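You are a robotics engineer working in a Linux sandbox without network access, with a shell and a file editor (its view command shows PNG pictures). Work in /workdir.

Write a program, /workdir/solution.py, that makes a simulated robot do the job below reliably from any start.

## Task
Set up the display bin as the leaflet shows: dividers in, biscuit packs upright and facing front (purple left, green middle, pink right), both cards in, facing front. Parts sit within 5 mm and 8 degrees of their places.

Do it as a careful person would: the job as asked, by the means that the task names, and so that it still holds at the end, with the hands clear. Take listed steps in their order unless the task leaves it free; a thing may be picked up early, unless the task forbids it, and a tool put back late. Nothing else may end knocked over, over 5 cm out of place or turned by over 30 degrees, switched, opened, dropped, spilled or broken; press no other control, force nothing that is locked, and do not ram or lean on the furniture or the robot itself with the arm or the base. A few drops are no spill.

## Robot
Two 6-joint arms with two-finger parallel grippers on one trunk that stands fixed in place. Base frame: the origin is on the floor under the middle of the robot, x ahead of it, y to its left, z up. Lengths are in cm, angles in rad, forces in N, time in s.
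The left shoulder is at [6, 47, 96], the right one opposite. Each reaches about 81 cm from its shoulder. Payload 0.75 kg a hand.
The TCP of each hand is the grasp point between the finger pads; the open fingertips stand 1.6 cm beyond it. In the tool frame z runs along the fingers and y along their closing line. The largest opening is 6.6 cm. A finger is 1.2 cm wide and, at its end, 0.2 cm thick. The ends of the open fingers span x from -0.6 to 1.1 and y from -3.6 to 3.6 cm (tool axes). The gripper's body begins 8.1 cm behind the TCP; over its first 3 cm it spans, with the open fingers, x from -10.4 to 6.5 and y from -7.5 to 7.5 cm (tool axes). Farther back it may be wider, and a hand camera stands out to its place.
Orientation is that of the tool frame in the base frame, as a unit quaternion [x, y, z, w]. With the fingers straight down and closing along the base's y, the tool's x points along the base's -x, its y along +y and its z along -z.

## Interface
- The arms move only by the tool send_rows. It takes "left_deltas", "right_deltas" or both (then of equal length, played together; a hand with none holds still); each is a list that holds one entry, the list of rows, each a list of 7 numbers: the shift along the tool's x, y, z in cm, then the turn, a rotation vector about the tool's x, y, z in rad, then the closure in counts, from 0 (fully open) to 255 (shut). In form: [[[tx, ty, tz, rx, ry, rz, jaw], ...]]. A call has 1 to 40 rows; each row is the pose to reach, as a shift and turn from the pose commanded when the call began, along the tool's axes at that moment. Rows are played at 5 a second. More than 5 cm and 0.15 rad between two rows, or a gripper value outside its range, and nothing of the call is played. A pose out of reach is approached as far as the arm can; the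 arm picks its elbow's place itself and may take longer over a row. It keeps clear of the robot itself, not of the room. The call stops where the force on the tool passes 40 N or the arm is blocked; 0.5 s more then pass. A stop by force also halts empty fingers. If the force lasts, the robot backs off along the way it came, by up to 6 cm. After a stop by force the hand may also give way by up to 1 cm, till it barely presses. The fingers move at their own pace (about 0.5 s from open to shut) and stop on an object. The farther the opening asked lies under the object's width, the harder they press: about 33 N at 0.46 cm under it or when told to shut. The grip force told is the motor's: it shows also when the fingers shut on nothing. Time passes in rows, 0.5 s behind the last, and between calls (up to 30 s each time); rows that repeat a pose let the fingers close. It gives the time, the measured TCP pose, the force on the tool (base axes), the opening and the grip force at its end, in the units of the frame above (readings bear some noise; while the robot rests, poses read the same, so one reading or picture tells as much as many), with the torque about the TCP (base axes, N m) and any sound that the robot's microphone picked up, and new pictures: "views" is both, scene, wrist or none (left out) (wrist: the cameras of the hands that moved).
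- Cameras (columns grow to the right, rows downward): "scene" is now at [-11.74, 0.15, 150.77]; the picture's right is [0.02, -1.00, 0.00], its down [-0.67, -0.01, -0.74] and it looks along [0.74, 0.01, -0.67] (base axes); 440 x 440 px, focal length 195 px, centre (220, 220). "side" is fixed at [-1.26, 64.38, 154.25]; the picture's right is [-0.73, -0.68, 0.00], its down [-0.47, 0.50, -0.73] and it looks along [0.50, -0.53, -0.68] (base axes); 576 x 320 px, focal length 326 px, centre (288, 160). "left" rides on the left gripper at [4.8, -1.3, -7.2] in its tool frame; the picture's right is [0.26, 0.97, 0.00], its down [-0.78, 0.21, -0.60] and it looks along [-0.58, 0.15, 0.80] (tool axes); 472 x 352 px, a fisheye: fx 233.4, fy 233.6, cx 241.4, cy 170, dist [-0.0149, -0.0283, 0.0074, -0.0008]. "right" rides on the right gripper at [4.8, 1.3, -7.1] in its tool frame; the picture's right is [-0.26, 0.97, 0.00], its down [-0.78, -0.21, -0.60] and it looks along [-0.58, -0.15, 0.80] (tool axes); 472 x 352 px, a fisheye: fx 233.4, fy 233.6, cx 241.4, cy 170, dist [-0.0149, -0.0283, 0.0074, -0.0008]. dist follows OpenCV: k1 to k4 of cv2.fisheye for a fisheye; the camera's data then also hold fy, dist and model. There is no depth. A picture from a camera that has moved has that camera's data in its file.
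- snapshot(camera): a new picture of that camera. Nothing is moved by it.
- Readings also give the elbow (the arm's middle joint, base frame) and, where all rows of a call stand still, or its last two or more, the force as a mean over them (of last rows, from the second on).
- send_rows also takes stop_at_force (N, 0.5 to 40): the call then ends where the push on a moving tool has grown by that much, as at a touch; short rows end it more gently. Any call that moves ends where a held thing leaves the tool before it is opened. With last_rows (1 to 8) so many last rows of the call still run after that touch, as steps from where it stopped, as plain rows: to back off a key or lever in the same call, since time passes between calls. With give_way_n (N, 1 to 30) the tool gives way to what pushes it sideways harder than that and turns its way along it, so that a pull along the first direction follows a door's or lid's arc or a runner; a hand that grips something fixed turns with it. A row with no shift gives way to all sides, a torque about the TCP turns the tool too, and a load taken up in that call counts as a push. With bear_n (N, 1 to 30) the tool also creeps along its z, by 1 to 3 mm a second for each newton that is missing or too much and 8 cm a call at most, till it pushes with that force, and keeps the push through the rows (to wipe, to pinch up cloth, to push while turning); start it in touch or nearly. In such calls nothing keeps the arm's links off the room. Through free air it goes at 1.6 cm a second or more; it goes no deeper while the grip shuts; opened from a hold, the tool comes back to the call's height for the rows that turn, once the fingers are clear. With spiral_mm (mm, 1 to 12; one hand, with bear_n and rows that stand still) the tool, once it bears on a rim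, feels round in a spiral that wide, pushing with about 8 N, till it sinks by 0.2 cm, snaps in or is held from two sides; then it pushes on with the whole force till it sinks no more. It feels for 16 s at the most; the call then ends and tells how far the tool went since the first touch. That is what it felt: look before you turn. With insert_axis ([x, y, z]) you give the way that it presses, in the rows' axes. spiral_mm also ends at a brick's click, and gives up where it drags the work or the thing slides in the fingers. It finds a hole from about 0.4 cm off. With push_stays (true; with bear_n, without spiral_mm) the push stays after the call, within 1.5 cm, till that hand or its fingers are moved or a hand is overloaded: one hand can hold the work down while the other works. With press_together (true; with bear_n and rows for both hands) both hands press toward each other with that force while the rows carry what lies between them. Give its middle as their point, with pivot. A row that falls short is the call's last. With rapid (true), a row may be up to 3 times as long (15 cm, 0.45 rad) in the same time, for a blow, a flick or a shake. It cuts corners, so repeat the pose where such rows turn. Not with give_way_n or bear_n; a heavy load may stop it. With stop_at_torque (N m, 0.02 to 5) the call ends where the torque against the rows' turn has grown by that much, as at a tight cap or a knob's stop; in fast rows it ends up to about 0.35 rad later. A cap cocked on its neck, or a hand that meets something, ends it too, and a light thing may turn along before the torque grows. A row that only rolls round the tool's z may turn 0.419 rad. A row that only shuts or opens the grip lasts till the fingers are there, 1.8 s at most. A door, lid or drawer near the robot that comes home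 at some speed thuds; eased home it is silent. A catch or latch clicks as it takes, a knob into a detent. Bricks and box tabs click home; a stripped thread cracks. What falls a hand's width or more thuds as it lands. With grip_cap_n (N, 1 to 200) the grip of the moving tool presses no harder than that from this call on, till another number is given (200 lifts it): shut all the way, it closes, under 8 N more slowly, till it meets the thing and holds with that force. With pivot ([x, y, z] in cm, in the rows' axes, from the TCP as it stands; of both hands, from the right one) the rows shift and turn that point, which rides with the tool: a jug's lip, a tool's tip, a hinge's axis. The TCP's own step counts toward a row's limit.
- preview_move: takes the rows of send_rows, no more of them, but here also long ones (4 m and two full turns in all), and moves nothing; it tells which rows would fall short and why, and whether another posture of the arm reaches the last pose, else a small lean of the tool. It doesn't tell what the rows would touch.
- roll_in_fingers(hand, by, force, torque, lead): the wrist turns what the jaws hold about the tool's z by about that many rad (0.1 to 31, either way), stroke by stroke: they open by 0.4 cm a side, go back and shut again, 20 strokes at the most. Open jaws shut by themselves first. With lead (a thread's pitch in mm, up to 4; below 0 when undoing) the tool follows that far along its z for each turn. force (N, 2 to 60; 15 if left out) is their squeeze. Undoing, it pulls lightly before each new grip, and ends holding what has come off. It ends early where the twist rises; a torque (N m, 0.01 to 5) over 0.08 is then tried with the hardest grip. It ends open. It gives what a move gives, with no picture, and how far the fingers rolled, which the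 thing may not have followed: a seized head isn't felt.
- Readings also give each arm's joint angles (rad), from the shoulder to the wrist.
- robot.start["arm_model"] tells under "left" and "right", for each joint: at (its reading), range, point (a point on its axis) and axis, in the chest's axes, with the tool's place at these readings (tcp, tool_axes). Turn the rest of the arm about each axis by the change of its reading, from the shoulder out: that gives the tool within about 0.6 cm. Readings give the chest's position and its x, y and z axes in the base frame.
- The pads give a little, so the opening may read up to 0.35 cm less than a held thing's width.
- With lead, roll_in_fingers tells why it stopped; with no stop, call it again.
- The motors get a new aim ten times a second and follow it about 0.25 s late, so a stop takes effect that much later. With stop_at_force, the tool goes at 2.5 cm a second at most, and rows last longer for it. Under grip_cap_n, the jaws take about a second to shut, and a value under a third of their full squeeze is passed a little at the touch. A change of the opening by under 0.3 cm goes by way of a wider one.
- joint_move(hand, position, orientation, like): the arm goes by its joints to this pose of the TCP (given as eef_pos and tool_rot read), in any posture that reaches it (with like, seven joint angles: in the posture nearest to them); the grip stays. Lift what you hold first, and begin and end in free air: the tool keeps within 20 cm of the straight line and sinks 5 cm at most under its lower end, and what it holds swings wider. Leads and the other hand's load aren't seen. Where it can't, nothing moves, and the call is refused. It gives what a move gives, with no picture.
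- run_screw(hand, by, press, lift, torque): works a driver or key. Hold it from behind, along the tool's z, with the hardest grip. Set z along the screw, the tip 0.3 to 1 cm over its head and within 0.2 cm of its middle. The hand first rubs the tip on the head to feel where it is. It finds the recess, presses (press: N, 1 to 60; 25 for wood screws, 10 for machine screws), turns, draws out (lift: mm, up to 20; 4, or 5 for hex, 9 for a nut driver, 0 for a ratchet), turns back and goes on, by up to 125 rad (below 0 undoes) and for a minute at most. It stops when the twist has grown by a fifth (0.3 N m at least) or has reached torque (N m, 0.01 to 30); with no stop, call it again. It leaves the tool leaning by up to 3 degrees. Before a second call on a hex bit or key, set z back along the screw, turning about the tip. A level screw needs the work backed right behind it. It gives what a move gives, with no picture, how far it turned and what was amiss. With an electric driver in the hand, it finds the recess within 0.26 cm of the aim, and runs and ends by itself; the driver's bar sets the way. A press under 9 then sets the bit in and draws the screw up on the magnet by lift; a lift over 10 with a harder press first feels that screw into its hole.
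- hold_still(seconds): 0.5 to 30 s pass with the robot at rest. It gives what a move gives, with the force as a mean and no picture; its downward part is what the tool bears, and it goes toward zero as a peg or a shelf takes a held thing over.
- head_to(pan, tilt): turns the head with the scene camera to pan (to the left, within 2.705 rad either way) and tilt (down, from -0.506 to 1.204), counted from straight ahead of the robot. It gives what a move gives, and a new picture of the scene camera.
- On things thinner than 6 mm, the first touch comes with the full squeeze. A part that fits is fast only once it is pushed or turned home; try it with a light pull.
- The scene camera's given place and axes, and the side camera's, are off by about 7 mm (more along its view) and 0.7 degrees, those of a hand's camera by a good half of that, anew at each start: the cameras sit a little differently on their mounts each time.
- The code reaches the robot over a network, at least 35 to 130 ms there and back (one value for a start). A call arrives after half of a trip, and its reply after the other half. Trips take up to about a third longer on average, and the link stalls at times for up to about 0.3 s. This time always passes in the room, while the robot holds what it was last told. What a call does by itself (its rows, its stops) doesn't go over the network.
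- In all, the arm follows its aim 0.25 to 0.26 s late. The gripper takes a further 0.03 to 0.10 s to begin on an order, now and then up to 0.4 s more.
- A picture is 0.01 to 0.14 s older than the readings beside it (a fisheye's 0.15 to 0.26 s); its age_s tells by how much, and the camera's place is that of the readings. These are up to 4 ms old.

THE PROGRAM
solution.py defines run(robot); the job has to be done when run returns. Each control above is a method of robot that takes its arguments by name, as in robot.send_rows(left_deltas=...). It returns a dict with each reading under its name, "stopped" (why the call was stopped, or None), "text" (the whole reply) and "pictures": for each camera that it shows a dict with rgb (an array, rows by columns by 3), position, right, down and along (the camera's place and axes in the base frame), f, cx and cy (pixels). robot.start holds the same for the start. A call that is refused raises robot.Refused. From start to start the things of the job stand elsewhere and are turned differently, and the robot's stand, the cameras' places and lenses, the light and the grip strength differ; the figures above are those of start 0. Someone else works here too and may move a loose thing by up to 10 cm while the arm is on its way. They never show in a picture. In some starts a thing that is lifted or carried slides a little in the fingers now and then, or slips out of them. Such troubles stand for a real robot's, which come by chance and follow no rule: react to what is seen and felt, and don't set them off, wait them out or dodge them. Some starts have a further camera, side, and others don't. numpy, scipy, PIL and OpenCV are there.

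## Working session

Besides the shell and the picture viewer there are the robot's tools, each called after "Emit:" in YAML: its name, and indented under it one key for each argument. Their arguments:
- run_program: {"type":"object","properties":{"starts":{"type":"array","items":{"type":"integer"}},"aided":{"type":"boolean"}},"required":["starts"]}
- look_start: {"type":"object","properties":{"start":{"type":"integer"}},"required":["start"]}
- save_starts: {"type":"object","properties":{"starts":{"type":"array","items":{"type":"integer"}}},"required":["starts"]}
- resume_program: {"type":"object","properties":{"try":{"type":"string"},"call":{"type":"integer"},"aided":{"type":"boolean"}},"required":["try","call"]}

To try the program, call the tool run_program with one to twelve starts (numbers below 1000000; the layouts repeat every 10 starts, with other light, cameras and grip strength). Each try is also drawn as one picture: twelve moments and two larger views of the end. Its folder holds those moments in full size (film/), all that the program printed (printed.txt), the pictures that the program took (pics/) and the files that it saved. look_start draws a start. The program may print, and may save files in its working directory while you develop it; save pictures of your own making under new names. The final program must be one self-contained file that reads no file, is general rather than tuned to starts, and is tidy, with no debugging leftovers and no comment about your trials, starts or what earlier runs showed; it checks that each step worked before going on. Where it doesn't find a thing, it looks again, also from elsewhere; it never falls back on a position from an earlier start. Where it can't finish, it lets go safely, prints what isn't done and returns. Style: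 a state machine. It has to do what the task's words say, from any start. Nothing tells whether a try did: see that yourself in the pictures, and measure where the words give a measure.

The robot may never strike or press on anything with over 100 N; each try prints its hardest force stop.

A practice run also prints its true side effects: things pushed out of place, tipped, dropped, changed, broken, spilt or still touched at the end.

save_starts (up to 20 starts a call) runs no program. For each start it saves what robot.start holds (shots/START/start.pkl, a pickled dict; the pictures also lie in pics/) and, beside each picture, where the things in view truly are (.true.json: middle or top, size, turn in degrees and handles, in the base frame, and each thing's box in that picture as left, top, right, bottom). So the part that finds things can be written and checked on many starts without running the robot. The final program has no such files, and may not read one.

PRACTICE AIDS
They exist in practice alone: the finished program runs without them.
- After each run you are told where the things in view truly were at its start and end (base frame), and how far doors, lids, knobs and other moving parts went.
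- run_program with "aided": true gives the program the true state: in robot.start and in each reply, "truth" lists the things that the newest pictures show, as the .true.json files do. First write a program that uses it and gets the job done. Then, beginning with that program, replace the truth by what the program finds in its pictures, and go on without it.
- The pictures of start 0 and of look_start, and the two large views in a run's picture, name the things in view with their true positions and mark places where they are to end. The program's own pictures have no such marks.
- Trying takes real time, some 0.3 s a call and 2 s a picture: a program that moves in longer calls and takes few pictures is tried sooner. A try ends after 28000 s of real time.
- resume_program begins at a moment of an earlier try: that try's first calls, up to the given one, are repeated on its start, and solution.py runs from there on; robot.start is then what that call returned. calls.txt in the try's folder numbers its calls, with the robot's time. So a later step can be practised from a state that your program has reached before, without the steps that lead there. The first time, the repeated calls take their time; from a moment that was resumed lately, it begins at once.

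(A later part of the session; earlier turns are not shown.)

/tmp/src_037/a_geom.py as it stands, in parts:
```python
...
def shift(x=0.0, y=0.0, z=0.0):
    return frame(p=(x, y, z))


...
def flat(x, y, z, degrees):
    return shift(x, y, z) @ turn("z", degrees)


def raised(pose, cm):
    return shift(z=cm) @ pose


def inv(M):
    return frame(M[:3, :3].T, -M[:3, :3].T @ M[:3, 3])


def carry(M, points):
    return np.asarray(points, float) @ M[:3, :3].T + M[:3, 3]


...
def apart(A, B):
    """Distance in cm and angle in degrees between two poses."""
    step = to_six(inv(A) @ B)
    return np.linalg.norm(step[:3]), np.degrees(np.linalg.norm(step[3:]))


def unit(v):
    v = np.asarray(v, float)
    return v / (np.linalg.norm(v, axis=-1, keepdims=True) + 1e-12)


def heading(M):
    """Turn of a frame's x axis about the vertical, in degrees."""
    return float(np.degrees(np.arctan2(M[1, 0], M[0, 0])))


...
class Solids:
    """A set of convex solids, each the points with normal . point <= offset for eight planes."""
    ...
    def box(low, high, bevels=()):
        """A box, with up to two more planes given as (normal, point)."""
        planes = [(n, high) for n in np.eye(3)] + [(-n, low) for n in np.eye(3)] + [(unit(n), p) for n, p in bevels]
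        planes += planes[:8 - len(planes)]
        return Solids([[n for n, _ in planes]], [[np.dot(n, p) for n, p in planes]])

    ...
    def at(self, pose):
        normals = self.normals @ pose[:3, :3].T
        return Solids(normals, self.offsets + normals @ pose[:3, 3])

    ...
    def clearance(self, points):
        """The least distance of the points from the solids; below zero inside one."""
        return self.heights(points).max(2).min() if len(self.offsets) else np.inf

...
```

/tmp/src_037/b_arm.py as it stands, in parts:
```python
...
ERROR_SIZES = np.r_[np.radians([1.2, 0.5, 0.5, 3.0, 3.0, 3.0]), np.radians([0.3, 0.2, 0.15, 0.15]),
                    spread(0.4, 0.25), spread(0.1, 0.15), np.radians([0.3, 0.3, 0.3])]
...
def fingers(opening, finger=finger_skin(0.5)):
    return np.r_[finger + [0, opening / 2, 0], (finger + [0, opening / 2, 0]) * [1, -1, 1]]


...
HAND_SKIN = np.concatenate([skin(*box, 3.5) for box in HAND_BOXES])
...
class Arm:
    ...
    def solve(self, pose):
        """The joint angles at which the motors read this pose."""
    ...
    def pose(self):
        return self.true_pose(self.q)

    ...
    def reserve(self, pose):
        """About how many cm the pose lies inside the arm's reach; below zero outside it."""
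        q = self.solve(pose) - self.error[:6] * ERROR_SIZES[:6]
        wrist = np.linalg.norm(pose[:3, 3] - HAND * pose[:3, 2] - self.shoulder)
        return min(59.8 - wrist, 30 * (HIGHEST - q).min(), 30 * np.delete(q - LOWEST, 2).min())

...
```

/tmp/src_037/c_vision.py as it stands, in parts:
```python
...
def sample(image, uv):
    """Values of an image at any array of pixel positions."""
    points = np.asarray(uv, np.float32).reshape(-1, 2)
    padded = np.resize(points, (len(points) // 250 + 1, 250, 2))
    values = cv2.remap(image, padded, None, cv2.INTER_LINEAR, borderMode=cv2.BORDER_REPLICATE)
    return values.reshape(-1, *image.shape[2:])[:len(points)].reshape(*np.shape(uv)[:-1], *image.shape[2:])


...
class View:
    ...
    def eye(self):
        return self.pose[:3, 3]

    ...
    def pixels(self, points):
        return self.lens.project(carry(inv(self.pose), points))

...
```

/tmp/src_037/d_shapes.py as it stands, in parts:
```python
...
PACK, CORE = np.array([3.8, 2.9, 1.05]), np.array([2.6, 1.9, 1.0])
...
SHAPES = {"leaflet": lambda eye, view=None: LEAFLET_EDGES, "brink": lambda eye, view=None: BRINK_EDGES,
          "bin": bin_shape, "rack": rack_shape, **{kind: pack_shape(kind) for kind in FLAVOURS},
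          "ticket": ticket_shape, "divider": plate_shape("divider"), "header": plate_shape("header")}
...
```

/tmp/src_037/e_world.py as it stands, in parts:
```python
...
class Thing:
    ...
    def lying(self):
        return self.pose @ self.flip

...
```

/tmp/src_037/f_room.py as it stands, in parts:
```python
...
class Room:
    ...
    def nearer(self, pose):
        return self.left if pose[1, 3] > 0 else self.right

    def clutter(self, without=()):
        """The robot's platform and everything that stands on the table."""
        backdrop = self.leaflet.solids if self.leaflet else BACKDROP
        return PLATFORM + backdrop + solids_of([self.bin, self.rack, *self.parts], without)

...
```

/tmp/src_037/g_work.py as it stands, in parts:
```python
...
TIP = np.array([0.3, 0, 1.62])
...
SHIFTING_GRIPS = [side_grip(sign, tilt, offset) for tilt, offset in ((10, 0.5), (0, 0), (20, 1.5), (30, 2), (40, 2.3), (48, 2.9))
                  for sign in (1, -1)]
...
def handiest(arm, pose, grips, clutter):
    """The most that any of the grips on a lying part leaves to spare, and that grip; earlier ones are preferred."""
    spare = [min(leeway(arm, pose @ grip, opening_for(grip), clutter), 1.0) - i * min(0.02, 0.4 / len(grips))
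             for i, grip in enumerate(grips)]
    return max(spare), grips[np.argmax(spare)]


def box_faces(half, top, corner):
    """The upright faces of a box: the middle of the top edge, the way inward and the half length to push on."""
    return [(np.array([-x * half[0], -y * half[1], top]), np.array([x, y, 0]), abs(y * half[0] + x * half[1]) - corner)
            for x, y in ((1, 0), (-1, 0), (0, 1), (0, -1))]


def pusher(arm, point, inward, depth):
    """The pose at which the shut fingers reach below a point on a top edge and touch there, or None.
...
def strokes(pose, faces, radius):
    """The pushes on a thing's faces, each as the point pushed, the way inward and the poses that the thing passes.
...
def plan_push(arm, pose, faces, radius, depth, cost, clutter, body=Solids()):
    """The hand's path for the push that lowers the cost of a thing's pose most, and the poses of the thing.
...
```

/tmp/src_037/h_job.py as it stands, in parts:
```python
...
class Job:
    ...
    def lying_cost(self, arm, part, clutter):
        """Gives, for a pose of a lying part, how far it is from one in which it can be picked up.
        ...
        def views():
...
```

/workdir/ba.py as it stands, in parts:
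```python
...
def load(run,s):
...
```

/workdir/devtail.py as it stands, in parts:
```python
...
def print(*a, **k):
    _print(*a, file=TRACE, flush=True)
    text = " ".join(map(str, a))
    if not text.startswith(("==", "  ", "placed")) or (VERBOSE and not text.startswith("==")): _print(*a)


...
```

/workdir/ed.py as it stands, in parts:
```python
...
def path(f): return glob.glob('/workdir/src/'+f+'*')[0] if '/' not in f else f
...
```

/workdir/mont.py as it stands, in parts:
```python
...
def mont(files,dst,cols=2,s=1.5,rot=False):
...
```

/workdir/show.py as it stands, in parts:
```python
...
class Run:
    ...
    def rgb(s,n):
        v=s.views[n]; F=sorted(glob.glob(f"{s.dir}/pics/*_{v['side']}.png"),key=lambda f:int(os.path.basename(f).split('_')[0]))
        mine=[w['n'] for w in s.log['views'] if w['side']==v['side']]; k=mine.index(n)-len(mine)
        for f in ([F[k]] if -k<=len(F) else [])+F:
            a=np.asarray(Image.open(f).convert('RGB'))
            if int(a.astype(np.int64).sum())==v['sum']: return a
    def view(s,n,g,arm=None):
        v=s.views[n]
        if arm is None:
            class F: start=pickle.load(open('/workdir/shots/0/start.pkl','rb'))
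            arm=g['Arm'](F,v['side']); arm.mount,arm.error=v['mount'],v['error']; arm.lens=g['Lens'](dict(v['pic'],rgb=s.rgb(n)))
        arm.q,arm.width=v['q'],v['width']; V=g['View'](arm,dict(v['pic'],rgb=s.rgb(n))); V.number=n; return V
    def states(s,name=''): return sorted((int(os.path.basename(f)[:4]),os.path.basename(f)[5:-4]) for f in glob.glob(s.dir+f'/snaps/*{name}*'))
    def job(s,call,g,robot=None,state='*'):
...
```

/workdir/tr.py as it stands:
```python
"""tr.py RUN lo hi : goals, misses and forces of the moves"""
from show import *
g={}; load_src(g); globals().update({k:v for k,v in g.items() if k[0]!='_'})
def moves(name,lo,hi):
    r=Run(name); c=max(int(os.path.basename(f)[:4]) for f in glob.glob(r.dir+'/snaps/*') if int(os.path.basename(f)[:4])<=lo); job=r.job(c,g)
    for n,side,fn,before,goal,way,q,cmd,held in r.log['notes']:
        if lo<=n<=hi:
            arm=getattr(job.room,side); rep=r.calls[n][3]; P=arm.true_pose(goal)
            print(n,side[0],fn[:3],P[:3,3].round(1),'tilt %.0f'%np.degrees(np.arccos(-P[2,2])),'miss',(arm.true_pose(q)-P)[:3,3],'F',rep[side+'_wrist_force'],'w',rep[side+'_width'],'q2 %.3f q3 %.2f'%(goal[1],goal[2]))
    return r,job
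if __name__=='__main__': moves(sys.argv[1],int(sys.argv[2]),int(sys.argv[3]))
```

View /workdir/v/a.png

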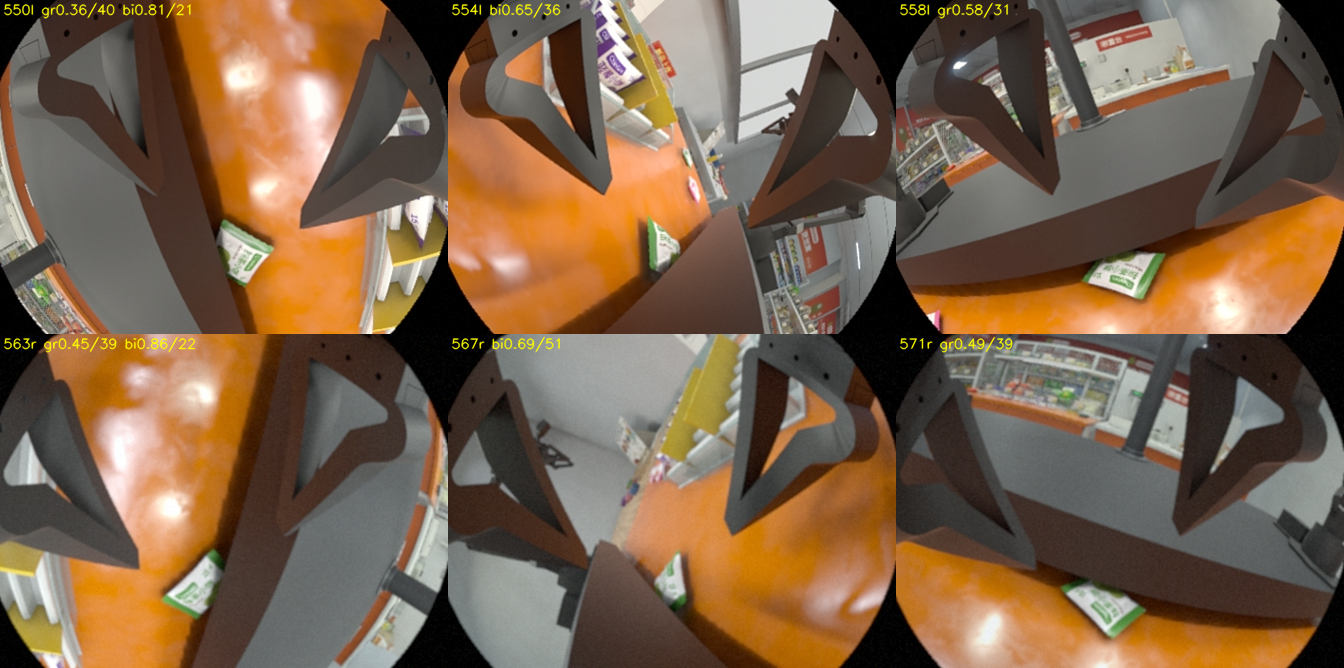

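View /workdir/start0/pics/000_side.png

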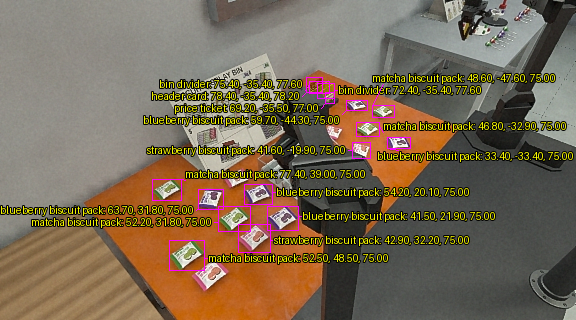

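```bash
cd /workdir && cat > t41.py <<'E'
from tr import *
r=Run('038_start38'); V=[]
for n in (550,554,558,563,567,571):
    v=r.view(n,g); v.pose=r.views[n]['pose']; V.append(v); print(n,v.eye.round(1),v.pose[:3,2].round(2))
# lower front edge of the slab against the table; upper front edge between the grey top and the brown front
best=[]
for x in np.arange(16,22,.2):
  for z in np.arange(75,82,.2):
    P=np.c_[np.full(60,x),np.linspace(-14,14,60),np.full(60,z)]; s=0
    for v in V:
        d=unit(np.cross([0,1,0],P-v.eye))*.25; d*=np.sign(d[:,:1]*1+-d[:,2:3])
        a,b=v.pixels(P+d),v.pixels(P-d); ok=(sample(v.free,a)>.99)&(sample(v.free,b)>.99)
        s+=((np.log(sample(v.rgb,a)[:,0])-np.log(sample(v.rgb,b)[:,0]))*ok).sum()
    best.append((s,x,z))
best.sort(); print(np.round(best[-5:],1)); print(np.round(best[:5],1))
ims=[]
for v in V:
    im=cv2.resize((255*(r.rgb(v.number)/255.)**.6).astype(np.uint8),None,fx=1.4,fy=1.4)
    for (x,z),c in (((17.5,83.5),(0,255,255)),((19.5,83.7),(255,255,0)),((19.5,79.2),(0,255,0)),((17.5,76.5),(255,0,255))):
        for a in v.pixels(np.c_[np.full(40,x),np.linspace(-30,30,40),np.full(40,z)]): cv2.circle(im,tuple((a*1.4).astype(int)),1,c,-1)
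    T=flat(18.1,.7,75.03,-126)
    for a in v.pixels(carry(T,SHAPES['green'](carry(inv(T),v.eye)).points)): cv2.circle(im,tuple((a*1.4).astype(int)),1,(255,0,0),-1)
    ims.append(np.ascontiguousarray(im[::-1,::-1]))
mont([ims[i] for i in (0,2,3,5)],'/workdir/v/a.png',2,1)
E
python t41.py
```

```text
550 [29.6 14.5 92. ] [-0.51 -0.22 -0.83]
554 [22.4 22.9 83.8] [ 0.19 -0.95 -0.24]
558 [34.7  4.4 92.8] [-0.92 -0.07 -0.39]
563 [ 29.5 -13.1  91.9] [-0.5   0.22 -0.84]
567 [ 22.5 -21.6  83.8] [ 0.19  0.95 -0.23]
571 [34.7 -3.1 92.6] [-0.92  0.06 -0.39]
[[135.   19.   75.6]
 [138.6  18.8  75. ]
 [139.2  19.   75.4]
 [139.6  18.6  75. ]
 [142.6  18.8  75.2]]
[[-100.3   18.4   77.4]
 [ -98.2   18.2   77.2]
 [ -96.4   18.6   77.6]
 [ -93.4   18.8   78. ]
 [ -93.1   18.6   77.8]]
```

View /workdir/v/a.png

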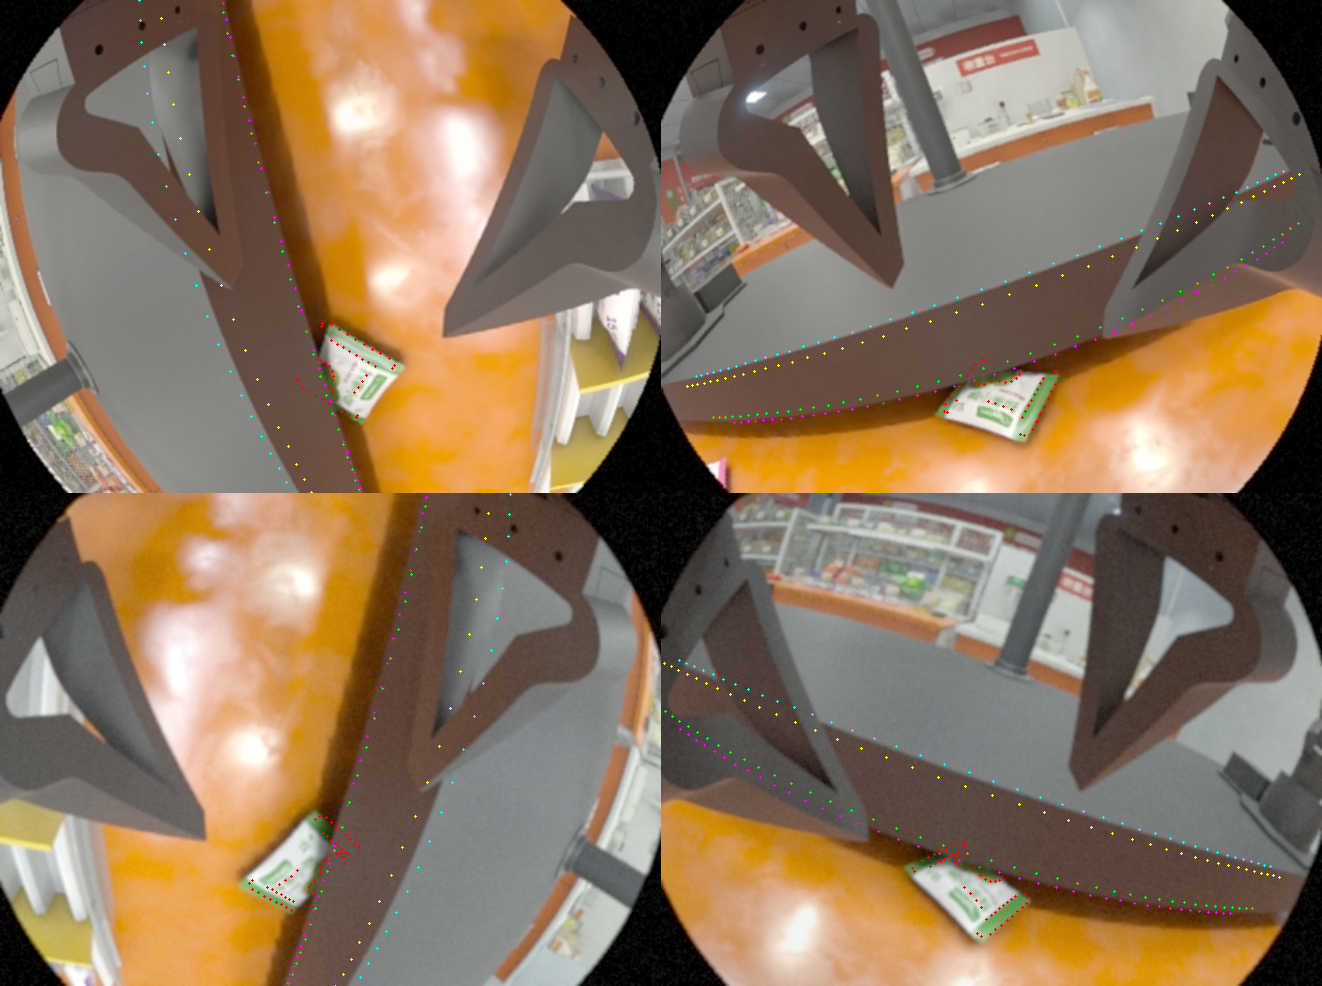

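```bash
cd /workdir && cat > t42.py <<'E'
from tr import *
for d in sorted(glob.glob('runs/027_start*')+glob.glob('runs/037_start*')):
    name=os.path.basename(d); r=Run(name); S=r.states()
    for i,(c,s) in enumerate(S):
        if s=='search':
            try:
                a=r.job(c,g,state='search'); nxt=[x for x in S if x[0]>c][0]; b=r.job(nxt[0],g,state=nxt[1])
            except Exception as e: print(name,c,'err',e); continue
            new=[p for p in b.room.packs if all(apart(p.pose,o.pose)[0]>1.5 or p.kind!=o.kind for o in a.room.packs)]
            prev=[x[1] for x in S if x[0]<=c and x[1] not in('choose','recover','search')][-1]
            print(name,c,prev,a.room.missing,'lead',None if a.room.lead is None else a.room.lead[:3,3].round(0),'->',[(p.kind,p.pose[:3,3].round(1).tolist(),int(heading(p.pose)),round(p.pose[2,2],1)) for p in new])
E
python t42.py 2>&1 | sed 's/np.float64//g' | cut -c1-220
```

```text
027_start22 205 shift_pack ['purple'] lead [ 44. -32.  75.] -> [('purple', [50.6, -35.7, 75.1], -117, (1.0))]
027_start22 238 shift_pack ['purple'] lead [ 51. -36.  75.] -> [('purple', [50.6, -35.7, 75.1], -117, (1.0))]
027_start22 270 shift_pack ['purple'] lead [ 51. -36.  75.] -> [('purple', [50.6, -35.7, 75.1], -117, (1.0))]
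027_start22 302 shift_pack ['purple'] lead [ 51. -36.  75.] -> [('purple', [50.6, -35.7, 75.1], -117, (1.0))]
027_start22 334 shift_pack ['purple'] lead [ 51. -36.  75.] -> [('purple', [50.6, -35.8, 75.1], -117, (1.0))]
027_start22 366 shift_pack ['purple'] lead [ 51. -36.  75.] -> [('purple', [50.6, -35.7, 75.1], -117, (1.0))]
027_start22 398 shift_pack ['purple'] lead [ 51. -36.  75.] -> [('purple', [50.6, -35.7, 75.1], -117, (1.0))]
027_start22 430 give_up ['purple'] lead [ 51. -36.  75.] -> [('purple', [50.6, -35.7, 75.1], -117, (1.0))]
027_start22 462 shift_pack ['purple'] lead [ 51. -36.  75.] -> [('purple', [50.6, -35.7, 75.1], -117, (1.0))]
027_start22 494 shift_pack ['purple'] lead [ 51. -36.  75.] -> [('purple', [50.6, -35.7, 75.1], -117, (1.0))]
027_start22 526 shift_pack ['purple'] lead [ 51. -36.  75.] -> [('purple', [50.6, -35.7, 75.1], -117, (1.0))]
027_start22 558 shift_pack ['purple'] lead [ 51. -36.  75.] -> [('purple', [50.6, -35.7, 75.1], -117, (1.0))]
027_start22 590 shift_pack ['purple'] lead [ 51. -36.  75.] -> [('purple', [50.6, -35.8, 75.1], -117, (1.0))]
027_start22 622 shift_pack ['purple'] lead [ 51. -36.  75.] -> [('purple', [50.6, -35.7, 75.1], -117, (1.0))]
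027_start22 654 shift_pack ['purple'] lead [ 51. -36.  75.] -> [('purple', [50.6, -35.8, 75.1], -117, (1.0))]
027_start22 686 shift_pack ['purple'] lead [ 51. -36.  75.] -> [('purple', [50.6, -35.7, 75.1], -117, (1.0))]
027_start22 718 give_up ['purple'] lead [ 51. -36.  75.] -> [('purple', [50.6, -35.7, 75.1], -117, (1.0))]
027_start22 786 take_pack ['purple'] lead [ 51. -36.  75.] -> [('purple', [50.6, -35.7, 75.1], -117, (1.0))]
027_start22 815 take_pack ['purple'] lead [ 51. -36.  75.] -> [('purple', [50.6, -35.7, 75.1], -117, (1.0))]
027_start22 844 take_pack ['purple'] lead [ 51. -36.  75.] -> [('purple', [50.6, -35.7, 75.1], -117, (1.0))]
027_start22 873 take_pack ['purple'] lead [ 51. -36.  75.] -> [('purple', [50.6, -35.8, 75.1], -117, (1.0))]
027_start22 902 take_pack ['purple'] lead [ 51. -36.  75.] -> [('purple', [50.6, -35.7, 75.1], -117, (1.0))]
027_start22 931 take_pack ['purple'] lead [ 51. -36.  75.] -> [('purple', [50.6, -35.7, 75.1], -117, (1.0))]
027_start22 960 take_pack ['purple'] lead [ 51. -36.  75.] -> [('purple', [50.6, -35.7, 75.1], -117, (1.0))]
027_start22 989 take_pack ['purple'] lead [ 51. -36.  75.] -> [('purple', [50.6, -35.7, 75.1], -117, (1.0))]
027_start22 1018 give_up ['purple'] lead [ 51. -36.  75.] -> [('purple', [50.6, -35.7, 75.1], -117, (1.0))]
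027_start22 1119 take_pack ['purple'] lead [ 51. -36.  75.] -> [('purple', [50.6, -35.8, 75.1], -117, (1.0))]
027_start22 1148 take_pack ['purple'] lead [ 51. -36.  75.] -> [('purple', [50.6, -35.8, 75.1], -117, (1.0))]
027_start22 1177 take_pack ['purple'] lead [ 51. -36.  75.] -> [('purple', [50.6, -35.8, 75.1], -117, (1.0))]
027_start22 1206 take_pack ['purple'] lead [ 51. -36.  75.] -> [('purple', [50.6, -35.8, 75.1], -117, (1.0))]
027_start22 1235 take_pack ['purple'] lead [ 51. -36.  75.] -> [('purple', [50.6, -35.8, 75.1], -117, (1.0))]
027_start22 1264 take_pack ['purple'] lead [ 51. -36.  75.] -> [('purple', [50.6, -35.8, 75.1], -117, (1.0))]
027_start22 1293 take_pack ['purple'] lead [ 51. -36.  75.] -> [('purple', [50.6, -35.8, 75.1], -117, (1.0))]
027_start22 1322 take_pack ['purple'] lead [ 51. -36.  75.] -> [('purple', [50.6, -35.8, 75.1], -117, (1.0))]
027_start22 1351 give_up ['purple'] lead [ 51. -36.  75.] -> [('purple', [50.6, -35.8, 75.1], -117, (1.0))]
027_start22 1801 shift_pack ['purple'] lead [ 51. -36.  75.] -> [('purple', [50.6, -35.9, 75.1], -117, (1.0))]
027_start22 1833 shift_pack ['purple'] lead [ 51. -36.  75.] -> [('purple', [50.6, -35.9, 75.1], -117, (1.0))]
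027_start22 1865 shift_pack ['purple'] lead [ 51. -36.  75.] -> [('purple', [50.6, -35.9, 75.1], -117, (1.0))]
027_start22 1897 shift_pack ['purple'] lead [ 51. -36.  75.] -> [('purple', [50.6, -35.9, 75.1], -117, (1.0))]
027_start22 1929 shift_pack ['purple'] lead [ 51. -36.  75.] -> [('purple', [50.6, -35.9, 75.1], -117, (1.0))]
027_start22 1961 shift_pack ['purple'] lead [ 51. -36.  75.] -> [('purple', [50.6, -35.9, 75.1], -117, (1.0))]
027_start22 1993 shift_pack ['purple'] lead [ 51. -36.  75.] -> [('purple', [50.6, -35.9, 75.1], -117, (1.0))]
027_start22 2025 shift_pack ['purple'] lead [ 51. -36.  75.] -> [('purple', [50.6, -35.9, 75.1], -117, (1.0))]
027_start22 2057 give_up ['purple'] lead [ 51. -36.  75.] -> [('purple', [50.6, -35.9, 75.1], -117, (1.0))]
027_start22 2089 shift_pack ['purple'] lead [ 51. -36.  75.] -> [('purple', [50.5, -35.9, 75.1], -117, (1.0))]
027_start22 2121 shift_pack ['purple'] lead [ 51. -36.  75.] -> [('purple', [50.6, -35.9, 75.1], -117, (1.0))]
027_start22 2153 shift_pack ['purple'] lead [ 51. -36.  75.] -> [('purple', [50.6, -35.8, 75.1], -117, (1.0))]
027_start22 2185 shift_pack ['purple'] lead [ 51. -36.  75.] -> [('purple', [50.6, -35.8, 75.1], -117, (1.0))]
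027_start23 646 hand_over ['pink'] lead [42. 21. 87.] -> []
027_start23 883 take_pack ['pink'] lead [ 62. -19.  75.] -> []
027_start23 947 take_pack ['pink'] lead [ 62. -19.  75.] -> []
027_start23 1008 take_pack ['pink'] lead [ 62. -19.  75.] -> []
027_start23 1069 take_pack ['pink'] lead [ 62. -19.  75.] -> []
027_start23 1130 take_pack ['pink'] lead [ 62. -19.  75.] -> []
027_start23 1191 take_pack ['pink'] lead [ 62. -19.  75.] -> []
027_start23 1252 take_pack ['pink'] lead [ 62. -19.  75.] -> []
027_start23 1313 take_pack ['pink'] lead [ 62. -19.  75.] -> []
027_start23 1374 give_up ['pink'] lead [ 62. -19.  75.] -> []
027_start25 437 take_pack ['purple'] lead [ 66. -52.  81.] -> [('purple', [65.9, -51.3, 75.1], 98, (1.0))]
027_start26 189 shift_pack ['pink'] lead [ 55. -23.  81.] -> [('pink', [56.9, -23.4, 75.0], -63, (1.0))]
027_start26 503 take_pack ['green'] lead [57. 45. 81.] -> [('green', [57.1, 46.4, 75.0], -91, (1.0))]
027_start26 557 take_pack ['green'] lead [ 40. -44.  81.] -> [('green', [40.6, -46.0, 75.0], -61, (1.0))]
027_start26 575 hand_over ['green'] lead [ 37. -18.  87.] -> [('green', [36.2, -25.5, 75.0], -135, (1.0))]
027_start30 118 shift_pack ['pink'] lead [ 42. -20.  75.] -> [('pink', [37.1, -15.1, 75.1], -72, (1.0))]
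027_start30 620 take_pack ['green'] lead [79. 40. 75.] -> [('green', [77.0, 37.5, 75.2], 161, (1.0))]
037_start32 693 take_pack ['green'] lead [ 37. -40.  75.] -> [('green', [44.8, -42.4, 75.1], 59, (1.0))]
037_start33 255 hand_over ['purple'] lead [27.  0. 90.] -> [('purple', [26.3, 0.8, 75.0], -102, (1.0))]
037_start33 893 take_pack ['pink'] lead [ 62. -22.  75.] -> [('pink', [61.0, -21.5, 75.1], -120, (1.0))]
037_start35 316 hand_over ['purple'] lead [37. 20. 81.] -> [('purple', [39.1, 21.2, 75.0], -77, (1.0))]
037_start37 170 shift_pack ['green'] lead [ 57. -33.  75.] -> [('green', [49.6, -30.0, 75.1], 80, (1.0))]
037_start37 333 hand_over ['purple'] lead [ 49.  20. 100.] -> [('purple', [50.2, 19.4, 75.1], 120, (-1.0))]
037_start38 107 shift_pack ['purple'] lead [36. 17. 75.] -> [('purple', [27.1, 13.7, 75.2], -81, (1.0))]
037_start38 487 hand_over ['green'] lead [27.  0. 90.] -> []
037_start40 103 survey ['purple'] lead None -> []
037_start40 480 take_pack ['purple'] lead [54. 20. 75.] -> [('purple', [56.0, -46.9, 75.1], -79, (1.0))]
037_start41 412 take_pack ['purple'] lead [71. 34. 75.] -> [('purple', [71.7, 33.0, 75.2], -85, (1.0))]
037_start42 194 shift_pack ['purple'] lead [ 44. -32.  81.] -> [('purple', [47.6, -29.7, 75.1], -68, (1.0))]
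037_start42 903 take_pack ['green'] lead [63. 49. 82.] -> [('green', [63.1, 49.0, 75.2], -85, (1.0))]
037_start42 1119 hand_over ['pink'] lead [45. 31. 82.] -> [('pink', [44.5, 34.8, 75.2], -83, (1.0))]
037_start42 1167 take_pack ['pink'] lead [45. 35. 75.] -> [('pink', [54.1, 35.1, 75.2], -83, (1.0))]
```

```bash
cd /workdir && grep -H "push from" runs/02[67]_start*/trace.txt runs/037_start*/trace.txt | cut -c6-150 | head -50; python - <<'E'
import pickle,numpy as np
L=pickle.load(open('/workdir/layouts.pkl','rb')); 
print(type(L), type(L[0]), L[0].keys() if hasattr(L[0],'keys') else len(L[0]))
E
```

```text
026_start10/trace.txt:push from [77.82 38.26] -93 expect [79.12 41.64] -169
026_start11/trace.txt:push from [71.69 32.99] -87 expect [69.94 32.88] -46
026_start11/trace.txt:push from [64.65 19.57] -115 expect [63.05 20.29] -73
026_start12/trace.txt:push from [71.05 33.06] -66 expect [70.18 32.85] -46
026_start12/trace.txt:push from [71.01 32.99] -66 expect [70.14 32.77] -46
026_start12/trace.txt:push from [64.75 21.93] -87 expect [64.63 20.97] -68
026_start13/trace.txt:push from [73.71 31.08] -94 expect [73.96 28.29] -36
026_start13/trace.txt:push from [63.39 19.93] -90 expect [63.21 18.98] -71
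026_start13/trace.txt:push from [ 61.85 -20.31] -75 expect [ 60.8  -17.98] -96
026_start14/trace.txt:push from [67.02 32.5 ] -94 expect [66.16 32.72] -74
026_start14/trace.txt:push from [77.46 34.96] -115 expect [77.67 30.63] -19
026_start14/trace.txt:push from [77.4  33.98] -76 expect [78.14 31.73] -28
026_start14/trace.txt:push from [77.78 33.66] -63 expect [78.63 31.94] -25
026_start15/trace.txt:push from [ 66.24 -52.05] 119 expect [ 64.96 -50.05] 167
026_start16/trace.txt:push from [73.74 34.82] -97 expect [76.51 35.85] -42
026_start16/trace.txt:push from [65.3  21.41] -96 expect [65.03 20.48] -77
026_start16/trace.txt:push from [65.46 20.78] -82 expect [65.51 21.75] -63
026_start18/trace.txt:push from [77.25 39.25] -103 expect [77.56 35.64] -27
026_start18/trace.txt:push from [77.81 38.45] -55 expect [78.88 36.85] -17
026_start18/trace.txt:push from [64.37 21.47] -97 expect [63.52 21.73] -77
026_start19/trace.txt:push from [66.89 43.59] -81 expect [66.87 42.61] -62
026_start19/trace.txt:push from [65.69 14.78] -106 expect [64.   15.26] -65
026_start19/trace.txt:push from [65.61 14.77] -107 expect [63.93 15.26] -66
026_start19/trace.txt:push from [65.55 14.78] -107 expect [63.87 15.28] -66
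026_start19/trace.txt:push from [65.59 14.82] -107 expect [63.91 15.32] -66
026_start19/trace.txt:push from [65.61 14.77] -107 expect [63.93 15.26] -66
026_start19/trace.txt:push from [65.59 14.78] -107 expect [63.91 15.28] -66
026_start19/trace.txt:push from [65.57 14.5 ] -93 expect [65.79 15.45] -73
026_start19/trace.txt:push from [65.62 14.51] -92 expect [65.83 15.45] -73
026_start19/trace.txt:push from [65.61 14.46] -92 expect [65.83 15.41] -73
026_start19/trace.txt:push from [65.58 14.5 ] -93 expect [65.8  15.45] -73
026_start19/trace.txt:push from [65.61 14.49] -93 expect [65.83 15.44] -74
026_start19/trace.txt:push from [65.59 14.47] -93 expect [65.81 15.42] -73
026_start19/trace.txt:push from [65.59 14.45] -93 expect [65.81 15.39] -74
026_start19/trace.txt:push from [65.6  14.51] -93 expect [65.82 15.46] -73
026_start19/trace.txt:push from [65.58 14.51] -92 expect [65.36 13.56] -73
026_start19/trace.txt:push from [65.94 13.95] -74 expect [66.03 12.98] -55
026_start67/trace.txt:push from [71.09 34.46] -77 expect [70.21 34.4 ] -56
027_start20/trace.txt:push from [77.78 38.23] -93 expect [78.8  40.19] 178
027_start20/trace.txt:push from [78.18 38.82] -122 expect [79.22 39.98] 179
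027_start20/trace.txt:push from [78.47 38.89] -135 expect [78.99 39.51] -164
027_start20/trace.txt:push from [79.2  39.17] -160 expect [79.93 39.51] 170
027_start20/trace.txt:push from [ 63.28 -21.2 ] -72 expect [ 64.   -22.58] -13
027_start20/trace.txt:push from [64.91 19.56] -105 expect [64.62 18.8 ] -76
027_start21/trace.txt:push from [71.77 32.98] -87 expect [70.43 32.64] -24
027_start21/trace.txt:push from [71.37 32.46] -59 expect [70.73 32.14] -28
027_start21/trace.txt:push from [64.72 19.51] -115 expect [64.31 18.  ] -56
027_start22/trace.txt:push from [64.75 21.81] -87 expect [64.71 21.  ] -58
027_start23/trace.txt:push from [73.71 31.03] -94 expect [73.87 29.48] -34
027_start23/trace.txt:push from [63.4  19.87] -90 expect [63.33 19.07] -60
<class 'dict'> <class 'dict'> dict_keys(['packs', 'bin', 'rack', 'truth'])
```

```bash
cd /workdir && cat plan.py | head -70
```

```text
"""planning-level dry run: ideal vision and physics. plan.py layout[:seed] ..."""
from devtools import *
from fake import Fake
import time, collections
g={}; load_src(g); globals().update({k:v for k,v in g.items() if k[0]!='_'})
L=pickle.load(open('/workdir/layouts.pkl','rb'))
LEAF={0:(70.6,1),2:(71.8,2),5:(72.5,-1),9:(73.1,-5.3)}
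def ideal():
    Arm.command=lambda s,q,w:s.read_pose(q)
    Room.look=lambda s,a:None
    Room.observe=lambda s,v:[s.bin,*s.packs]
    Room.sight_rack=lambda s,v,cm:True
    Room.sight_display=lambda s,v,cm:s.bin.pose
    class F: score=1;count=50;hits=50
    def refit(s,t,*a,**k): f=F(); f.pose=t.pose; return f
    Room.refit=refit
    def fit(shape,views,guess,*a,**k): f=F(); f.pose=guess; return f
    g['Fit']=fit
    Room.sight_plate=lambda s,i,v:True
    Work.fits=lambda s,a,w:True
    g['print']=lambda *a:None if str(a[0]).startswith(('  ','placed','push from')) else print('   ',*a)
def setup(n,seed=None):
    l=L[n]; job=Job(Fake(n)); room=job.room; job.calibrated=True; rng=np.random.default_rng(seed)
    for a in room.arms: a.error=np.zeros_like(a.error); a.error[3:6]=rng.uniform(-1.2,1.2,3)*(seed is not None)
    room.bin=Thing('bin',flat(*l['bin'][:2,3],74,heading(l['bin']))); room.rack=Thing('rack',flat(*l['rack'][0][:2],74,l['rack'][1]))
    room.stock={i:Thing(k,room.rack.pose@groove(i)) for i,k in enumerate(STOCK)}
    room.leaflet=Thing('leaflet',flat(*LEAF.get(n,(71.5,l['bin'][1,3]+2)),74,0))
    room.packs=[Thing(k,flat(*p[:2,3],75.03,heading(p))) for k,p in l['packs']]
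    if len(room.packs)<15: room.packs.append(Thing('pink',flat(50,-21,75.03,-85)))
    if seed is not None:
        for p in rng.choice(room.packs,3,False):
            for _ in range(100):
                a=rng.uniform(0,6.28); d=rng.uniform(4,10); P=shift(d*np.cos(a),d*np.sin(a))@p.pose@turn('z',rng.uniform(-180,180))
                if room.clutter([p]).clearance(carry(P,p.skin))>.3 and abs(P[1,3]-l['bin'][1,3])<53 and np.hypot(P[0,3]-6,abs(P[1,3])-47)<73 and P[0,3]>25: p.pose=P; break
    for a in room.arms: room.park(a)
    return job
if __name__=='__main__':
    ideal()
    for arg in sys.argv[1:]:
        n,*seed=map(int,arg.split(':')); job=setup(n,*seed); t=time.time(); C=collections.Counter(); T=collections.Counter()
        while job.state:
            s=job.state; t1=time.time(); job.step(); C[s]+=1; T[s]=max(T[s],time.time()-t1)
            if s=='put_down' and job.picker and job.part.pose[1,3]*job.picker.sign<0: print('    across',job.part.pose[:2,3],heading(job.part.pose))
        print(arg,'undone',job.undone,{k:C[k] for k in('shift_pack','push_part','pull_rack','return_rack','recover')},'%.0fs'%(time.time()-t),'slowest',[(k,round(v,1)) for k,v in T.most_common(2)])
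```

```bash
cd /workdir && cat > t43.py <<'E'
from tr import *
r=Run(sys.argv[1]); print([s for s in r.states() if int(sys.argv[2])-30<s[0]<int(sys.argv[2])+30])
job=r.job(int(sys.argv[2]),g); room=job.room
p=max(room.packs,key=lambda p:p.pose[0,3]); arm=room.nearer(p.pose); print(p.pose[:3,3],heading(p.pose),np.degrees(arm.error[:6]*ERROR_SIZES[:6]).round(1),room.table, room.leaflet.pose[:2,3],heading(room.leaflet.pose))
cl=room.clutter([p])+room.top
for i,grip in enumerate(SHIFTING_GRIPS):
    P=p.lying@grip; q=arm.solve(P)-arm.error[:6]*ERROR_SIZES[:6]
    if arm.reserve(P)>-6: print(i,'res %.2f up %.2f body %.2f fing %.2f'%(arm.reserve(P),arm.reserve(raised(P,7)),cl.clearance(carry(P,HAND_SKIN))-.5,2*cl.clearance(carry(P,fingers(6.6)))+.4),q.round(2))
for h in range(-60,61,10):
    P=flat(*p.pose[:3,3],h); print(h,'%.2f'%handiest(arm,P,SHIFTING_GRIPS,cl)[0],end='; ')
cost=job.lying_cost(arm,p,room.clutter([p])); print('\nnow',cost(p.lying))
O=[(cost(ps[-1])+.03*len(ps),pt,inw,ps) for pt,inw,ps in strokes(p.lying,box_faces(PACK,.1,1.),2.2)]
for c,pt,inw,ps in sorted(O,key=lambda o:o[0])[:400:25]:
    print('%.2f'%c,pt.round(1),inw,len(ps),ps[-1][:2,3].round(1),int(heading(ps[-1])),[pusher(arm,carry(at,pt),at[:3,:3]@inw,.65) is not None for at in (p.lying@shift(*-.5*inw),ps[0],ps[-1])])
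E
python t43.py 037_start38 674
```

```text
[(647, 'choose'), (647, 'insert'), (667, 'choose'), (667, 'push_part'), (667, 'shift_pack'), (667, 'take_pack'), (674, 'choose'), (674, 'push_part'), (674, 'recover'), (674, 'shift_pack'), (674, 'take_pack'), (676, 'choose'), (676, 'push_part'), (676, 'recover'), (676, 'shift_pack'), (676, 'take_pack'), (678, 'choose'), (678, 'push_part'), (678, 'recover'), (678, 'shift_pack'), (678, 'take_pack'), (680, 'choose'), (680, 'push_part'), (680, 'recover'), (680, 'shift_pack'), (680, 'take_pack'), (682, 'choose'), (682, 'push_part'), (682, 'recover'), (682, 'shift_pack'), (682, 'take_pack'), (684, 'choose'), (684, 'push_part'), (684, 'recover'), (684, 'shift_pack'), (684, 'take_pack'), (686, 'choose'), (686, 'push_part'), (686, 'recover'), (686, 'shift_pack'), (686, 'take_pack'), (688, 'choose'), (688, 'push_part'), (688, 'recover'), (688, 'shift_pack'), (688, 'take_pack'), (690, 'choose'), (690, 'push_part'), (690, 'recover'), (690, 'shift_pack'), (690, 'take_pack'), (692, 'choose'), (692, 'give_up'), (692, 'push_part'), (692, 'recover'), (692, 'shift_pack'), (692, 'take_pack'), (694, 'choose'), (694, 'push_part'), (694, 'recover'), (694, 'shift_pack'), (694, 'take_pack'), (696, 'choose'), (696, 'push_part'), (696, 'recover'), (696, 'shift_pack'), (696, 'take_pack'), (698, 'choose'), (698, 'push_part'), (698, 'recover'), (698, 'shift_pack'), (698, 'take_pack'), (700, 'choose'), (700, 'push_part'), (700, 'recover'), (700, 'shift_pack'), (700, 'take_pack'), (702, 'choose'), (702, 'push_part'), (702, 'recover'), (702, 'shift_pack'), (702, 'take_pack')]
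[77.82 38.48 75.2 ] -37.074964833882206 [ 0.2  0.1 -0.3 -0.8 -0.9 -0.4] 74.17146711831394 [71.9  -0.43] 0.8532316924126262
8 res -2.99 up 0.33 body 2.07 fing 0.85 [ 0.01  1.27  0.57 -0.56  0.83  0.96]
10 res -0.27 up 2.51 body 0.74 fing 0.85 [ 0.04  1.18  0.83 -0.89  0.66  1.31]
-60 -7.38; -50 -7.02; -40 -1.47; -30 0.54; -20 0.69; -10 0.69; 0 0.69; 10 0.54; 20 0.52; 30 -3.00; 40 -7.40; 50 -7.37; 60 -8.29; 
now 1.0258114230436952
-0.85 [3.8 1.9 0.1] [-1  0  0] 3 [77.2 39. ] -7 [False, False, False]
-0.80 [3.8 0.  0.1] [-1  0  0] 6 [75.4 40.1] 9 [False, False, False]
-0.76 [0.  2.9 0.1] [ 0 -1  0] 6 [75.9 36. ] 0 [False, False, True]
-0.67 [3.8 0.6 0.1] [-1  0  0] 11 [71.4 39.8] 13 [False, False, True]
-0.55 [ 3.8 -0.6  0.1] [-1  0  0] 11 [76.8 42.8] -156 [False, False, True]
0.49 [ 1.9 -2.9  0.1] [0 1 0] 3 [78.3 39.4] -13 [True, False, False]
2.02 [ 1.9 -2.9  0.1] [0 1 0] 5 [78.6 40. ] 19 [True, False, False]
4.60 [-0.9 -2.9  0.1] [0 1 0] 3 [79.  39.3] -35 [True, True, True]
6.74 [1.9 2.9 0.1] [ 0 -1  0] 5 [75.4 37.5] -60 [False, False, False]
7.19 [-2.8  2.9  0.1] [ 0 -1  0] 6 [77.3 36.9] 40 [False, True, True]
7.54 [ 3.8 -1.9  0.1] [-1  0  0] 9 [76.2 43.6] -68 [False, False, True]
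8.09 [ 1.9 -2.9  0.1] [0 1 0] 6 [78.6 40.4] 34 [True, False, False]
9.06 [ 2.8 -2.9  0.1] [0 1 0] 7 [78.2 40.4] 56 [False, False, False]
9.90 [-3.8  1.3  0.1] [1 0 0] 3 [78.7 37.6] -55 [True, True, True]
10.79 [ 1.9 -2.9  0.1] [0 1 0] 11 [76.2 42.6] 80 [True, False, False]
12.37 [ 3.8 -1.9  0.1] [-1  0  0] 5 [76.8 39.6] -96 [False, False, True]
```

```bash
cd /workdir && cat > t44.py <<'E'
from tr import *
for d in sorted(glob.glob('runs/037_start*'))+sorted(glob.glob('runs/027_start*')):
    name=os.path.basename(d); r=Run(name); S=r.states()
    for i,(c,s) in enumerate(S):
        if s=='push_part' or s=='push_pack':
            nxt=[x for x in S if x[0]>c]
            if not nxt or nxt[0][0]-c<5: continue
            a=r.job(c,g,state=s); b=r.job(nxt[0][0],g,state=nxt[0][1]); p=a.part; room=a.room; arm=room.nearer(p.pose); cl=room.clutter([p])
            path,poses=plan_push(arm,p.lying,box_faces(PACK,.1,1.),2.2,.65,a.lying_cost(arm,p,cl),cl+room.top,Solids.box(-CORE,CORE))
            if not path: continue
            q=min(b.room.packs,key=lambda o:apart(o.pose,p.pose)[0]); f=lambda P:'%5.1f %5.1f %4d'%(*(inv(p.lying)@P)[:2,3],heading(inv(p.lying)@P))
            t=carry(inv(p.lying)@path[1],TIP)
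            print(name[1:3]+name[9:],c,'at %.1f %.1f %4d'%(*p.pose[:2,3],heading(p.pose)),'tip %4.1f %4.1f'%(*t[:2],),len(poses),'plan',f(poses[-1]),'got',f(q.lying))
E
python t44.py 2>&1 | head -70
```

```text
3732 481 at 71.1 33.0  -66 tip  5.1  2.5 3 plan  -0.8   0.1   29 got  -0.3  -0.4   28
3732 901 at 64.8 21.9  -87 tip -4.3 -2.2 3 plan   0.8  -0.1   29 got   0.2   0.6   29
3733 449 at 73.7 31.1  -93 tip -4.3 -0.9 5 plan   1.5   0.3   59 got   1.6   0.5   33
3733 456 at 74.2 29.5  -60 tip -4.3 -2.0 3 plan   0.8  -0.1   29 got  -0.0   0.7   38
3733 833 at 63.4 19.9  -90 tip -4.3 -2.2 3 plan   0.8  -0.1   29 got   0.9   0.3   22
Traceback (most recent call last):
  File "/workdir/t44.py", line 11, in <module>
    q=min(b.room.packs,key=lambda o:apart(o.pose,p.pose)[0]); f=lambda P:'%5.1f %5.1f %4d'%(*(inv(p.lying)@P)[:2,3],heading(inv(p.lying)@P))
ValueError: min() iterable argument is empty
```

```bash
cd /workdir && sed -i 's/if not path: continue/if not path or not b.room.packs: continue/' t44.py && python t44.py 2>&1 | tail -n +6 | head -60
```

```text
3734 453 at 67.1 32.6  -94 tip -4.2 -1.8 3 plan   0.8  -0.1   29 got   0.4   0.5   28
3734 640 at 77.5 35.0 -115 tip  4.2 -1.1 5 plan  -1.5   0.3  -59 got  -1.0   0.6  -55
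3735 413 at 39.0 21.3  -77 tip -3.0 -3.5 3 plan   0.6   1.0  -21 got   0.5   1.3  -18
3735 1000 at 66.1 15.4 -105 tip -3.3  4.2 5 plan   0.3  -1.4   62 got   0.2   0.6   79
3736 678 at 73.8 34.9  -96 tip  2.9 -3.3 5 plan  -0.3   1.4   62 got  -0.6   0.2   63
3736 872 at 65.4 21.4  -96 tip  4.7  2.6 3 plan  -0.8   0.1   29 got  -1.2  -0.1   22
3737 473 at 71.1 34.3  -77 tip -4.3 -2.2 3 plan   0.8  -0.1   29 got   0.7   0.4   11
3737 480 at 71.6 33.7  -65 tip -2.8  4.0 3 plan  -0.1  -0.7   31 got   0.3   0.5   40
3737 893 at 58.6 -19.4  -66 tip -4.4  1.3 3 plan   1.0   0.1  -23 got   0.9  -0.3  -13
3738 667 at 77.3 39.2 -103 tip -4.7 -0.1 6 plan   2.1   0.5   68 got   0.6   0.6   66
3738 873 at 64.4 21.4  -97 tip -4.3 -2.3 3 plan   0.8  -0.1   29 got   0.7   0.3   23
3739 591 at 66.9 43.6  -80 tip -4.2 -2.3 3 plan   0.8  -0.1   29 got   0.8   0.2   21
3739 706 at 65.7 14.9 -105 tip -3.3  4.3 5 plan   0.3  -1.4   62 got   0.3   0.8   70
3740 707 at 77.8 38.3  -92 tip  4.7 -0.7 6 plan  -1.8   0.6  -74 got   0.6  -0.0  -92
3740 922 at 64.9 19.5 -105 tip -4.2 -1.9 3 plan   0.8  -0.1   29 got   0.5   0.5   25
3741 405 at 71.7 33.0  -86 tip  4.9  2.9 5 plan  -1.5  -0.3   59 got  13.0  -7.9  -27
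3741 421 at 71.7 33.0  -85 tip -3.2  4.1 3 plan  -0.1  -0.7   31 got   0.5  -0.3   19
3741 429 at 71.5 32.6  -65 tip -2.8  4.0 3 plan  -0.1  -0.7   31 got   0.4   0.6   40
3741 803 at 64.7 19.6 -114 tip -4.4 -1.1 5 plan   1.5   0.3   59 got   0.5   0.7   47
3742 803 at 71.1 33.1  -66 tip  5.1  2.5 3 plan  -0.8   0.1   29 got  -0.1  -0.7   25
3742 1268 at 64.8 22.0  -86 tip -4.3 -2.2 3 plan   0.8  -0.1   29 got   0.6   0.4   24
3743 379 at 73.7 31.1  -93 tip -4.3 -0.9 5 plan   1.5   0.3   59 got  -0.5   0.8   53
3743 739 at 63.3 19.9  -90 tip -4.3 -2.2 3 plan   0.8  -0.1   29 got   0.5   0.4   24
3743 784 at 61.8 -20.3  -75 tip -4.5  1.9 5 plan   1.8  -0.2  -54 got   1.2  -0.9  -47
2720 617 at 77.8 38.2  -92 tip  4.7 -0.7 6 plan  -1.8   0.6  -74 got  -0.6   0.4  -28
2720 624 at 78.2 38.8 -121 tip  4.2 -0.9 5 plan  -2.1   0.1  -47 got  -0.2   0.2  -12
2720 631 at 78.5 38.9 -134 tip  4.3 -2.0 3 plan  -0.8  -0.1  -29 got  -0.7   0.3  -25
2720 788 at 63.3 -21.2  -72 tip -4.4 -1.3 5 plan   1.5   0.3   59 got   0.7   0.9   59
2720 795 at 64.9 19.6 -105 tip -4.2 -1.9 3 plan   0.8  -0.1   29 got   0.6   0.4   25
2721 397 at 71.8 33.0  -86 tip  4.9  2.9 5 plan  -1.5  -0.3   59 got   0.5  -0.4   28
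2721 404 at 71.4 32.5  -58 tip  5.2  2.3 3 plan  -0.8   0.1   29 got   0.4   0.1   32
2721 787 at 64.7 19.5 -114 tip -4.4 -1.1 5 plan   1.5   0.3   59 got   0.6   0.7   48
2722 1748 at 64.7 21.8  -87 tip -4.3 -2.2 3 plan   0.8  -0.1   29 got   0.6   0.3   24
2723 397 at 73.7 31.0  -93 tip -4.3 -0.9 5 plan   1.5   0.3   59 got  -1.2   0.0   80
2723 788 at 63.4 19.9  -90 tip -4.3 -2.2 3 plan   0.8  -0.1   29 got   0.9   0.2   20
2723 831 at 61.8 -20.4  -75 tip  4.2 -1.3 3 plan  -1.2   0.2  -18 got  -1.1   0.3  -14
2724 430 at 67.0 32.6  -94 tip -4.2 -1.8 3 plan   0.8  -0.1   29 got   0.7   0.4   25
2724 618 at 77.4 35.1 -115 tip  4.2 -1.1 5 plan  -1.5   0.3  -59 got   0.7   0.5  -75
2725 441 at 65.9 -51.3   98 tip -4.5  0.7 3 plan   0.9   0.1  -27 got   0.6  -0.2  -25
2725 778 at 66.1 15.3 -105 tip -3.3  4.2 5 plan   0.3  -1.4   62 got   1.1   1.1   47
2726 698 at 73.7 34.9  -96 tip  2.9 -3.3 5 plan  -0.3   1.4   62 got  -0.6   1.9   46
2726 705 at 75.7 35.2  -50 tip -4.3 -2.0 3 plan   0.8  -0.1   29 got   1.2   0.4   23
2726 934 at 65.3 21.4  -96 tip  4.7  2.6 3 plan  -0.8   0.1   29 got  -1.0  -0.5   20
2727 394 at 71.1 34.3  -76 tip -4.3 -2.2 3 plan   0.8  -0.1   29 got   0.3   0.7   27
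2727 774 at 58.7 -19.4  -66 tip -4.4  0.6 3 plan   1.2   0.2  -18 got   1.2  -0.0   -8
2728 118 at 38.4 8.7  -81 tip  4.7  1.2 5 plan  -2.7  -0.9   -3 got  -2.6  -0.7    2
2728 648 at 77.3 39.2 -103 tip -4.7 -0.1 6 plan   2.1   0.5   68 got  -0.5   0.3   83
2728 865 at 64.4 21.4  -97 tip -4.3 -2.3 3 plan   0.8  -0.1   29 got   0.2   0.6   31
2729 638 at 67.0 43.5  -81 tip -4.2 -2.3 3 plan   0.8  -0.1   29 got   0.5   0.3   23
2729 755 at 65.8 14.7 -105 tip -3.3  4.3 5 plan   0.3  -1.4   62 got   1.2   0.5   31
2729 762 at 65.9 13.4  -74 tip -4.3 -2.0 3 plan   0.8  -0.1   29 got   0.3   0.3   26
2730 613 at 77.7 38.3  -92 tip  4.7 -0.7 6 plan  -1.8   0.6  -74 got  19.3 -12.0  -12
2730 830 at 64.9 19.6 -105 tip -4.2 -1.9 3 plan   0.8  -0.1   29 got   0.5   0.4   24
2730 837 at 65.1 19.0  -80 tip -4.4 -2.1 3 plan   0.8  -0.1   29 got   0.4   0.5   26
2731 437 at 71.8 33.0  -86 tip  4.9  2.9 5 plan  -1.5  -0.3   59 got   0.4   0.6   53
2731 820 at 64.7 19.5 -114 tip -4.4 -1.1 5 plan   1.5   0.3   59 got   0.4   0.8   49
```

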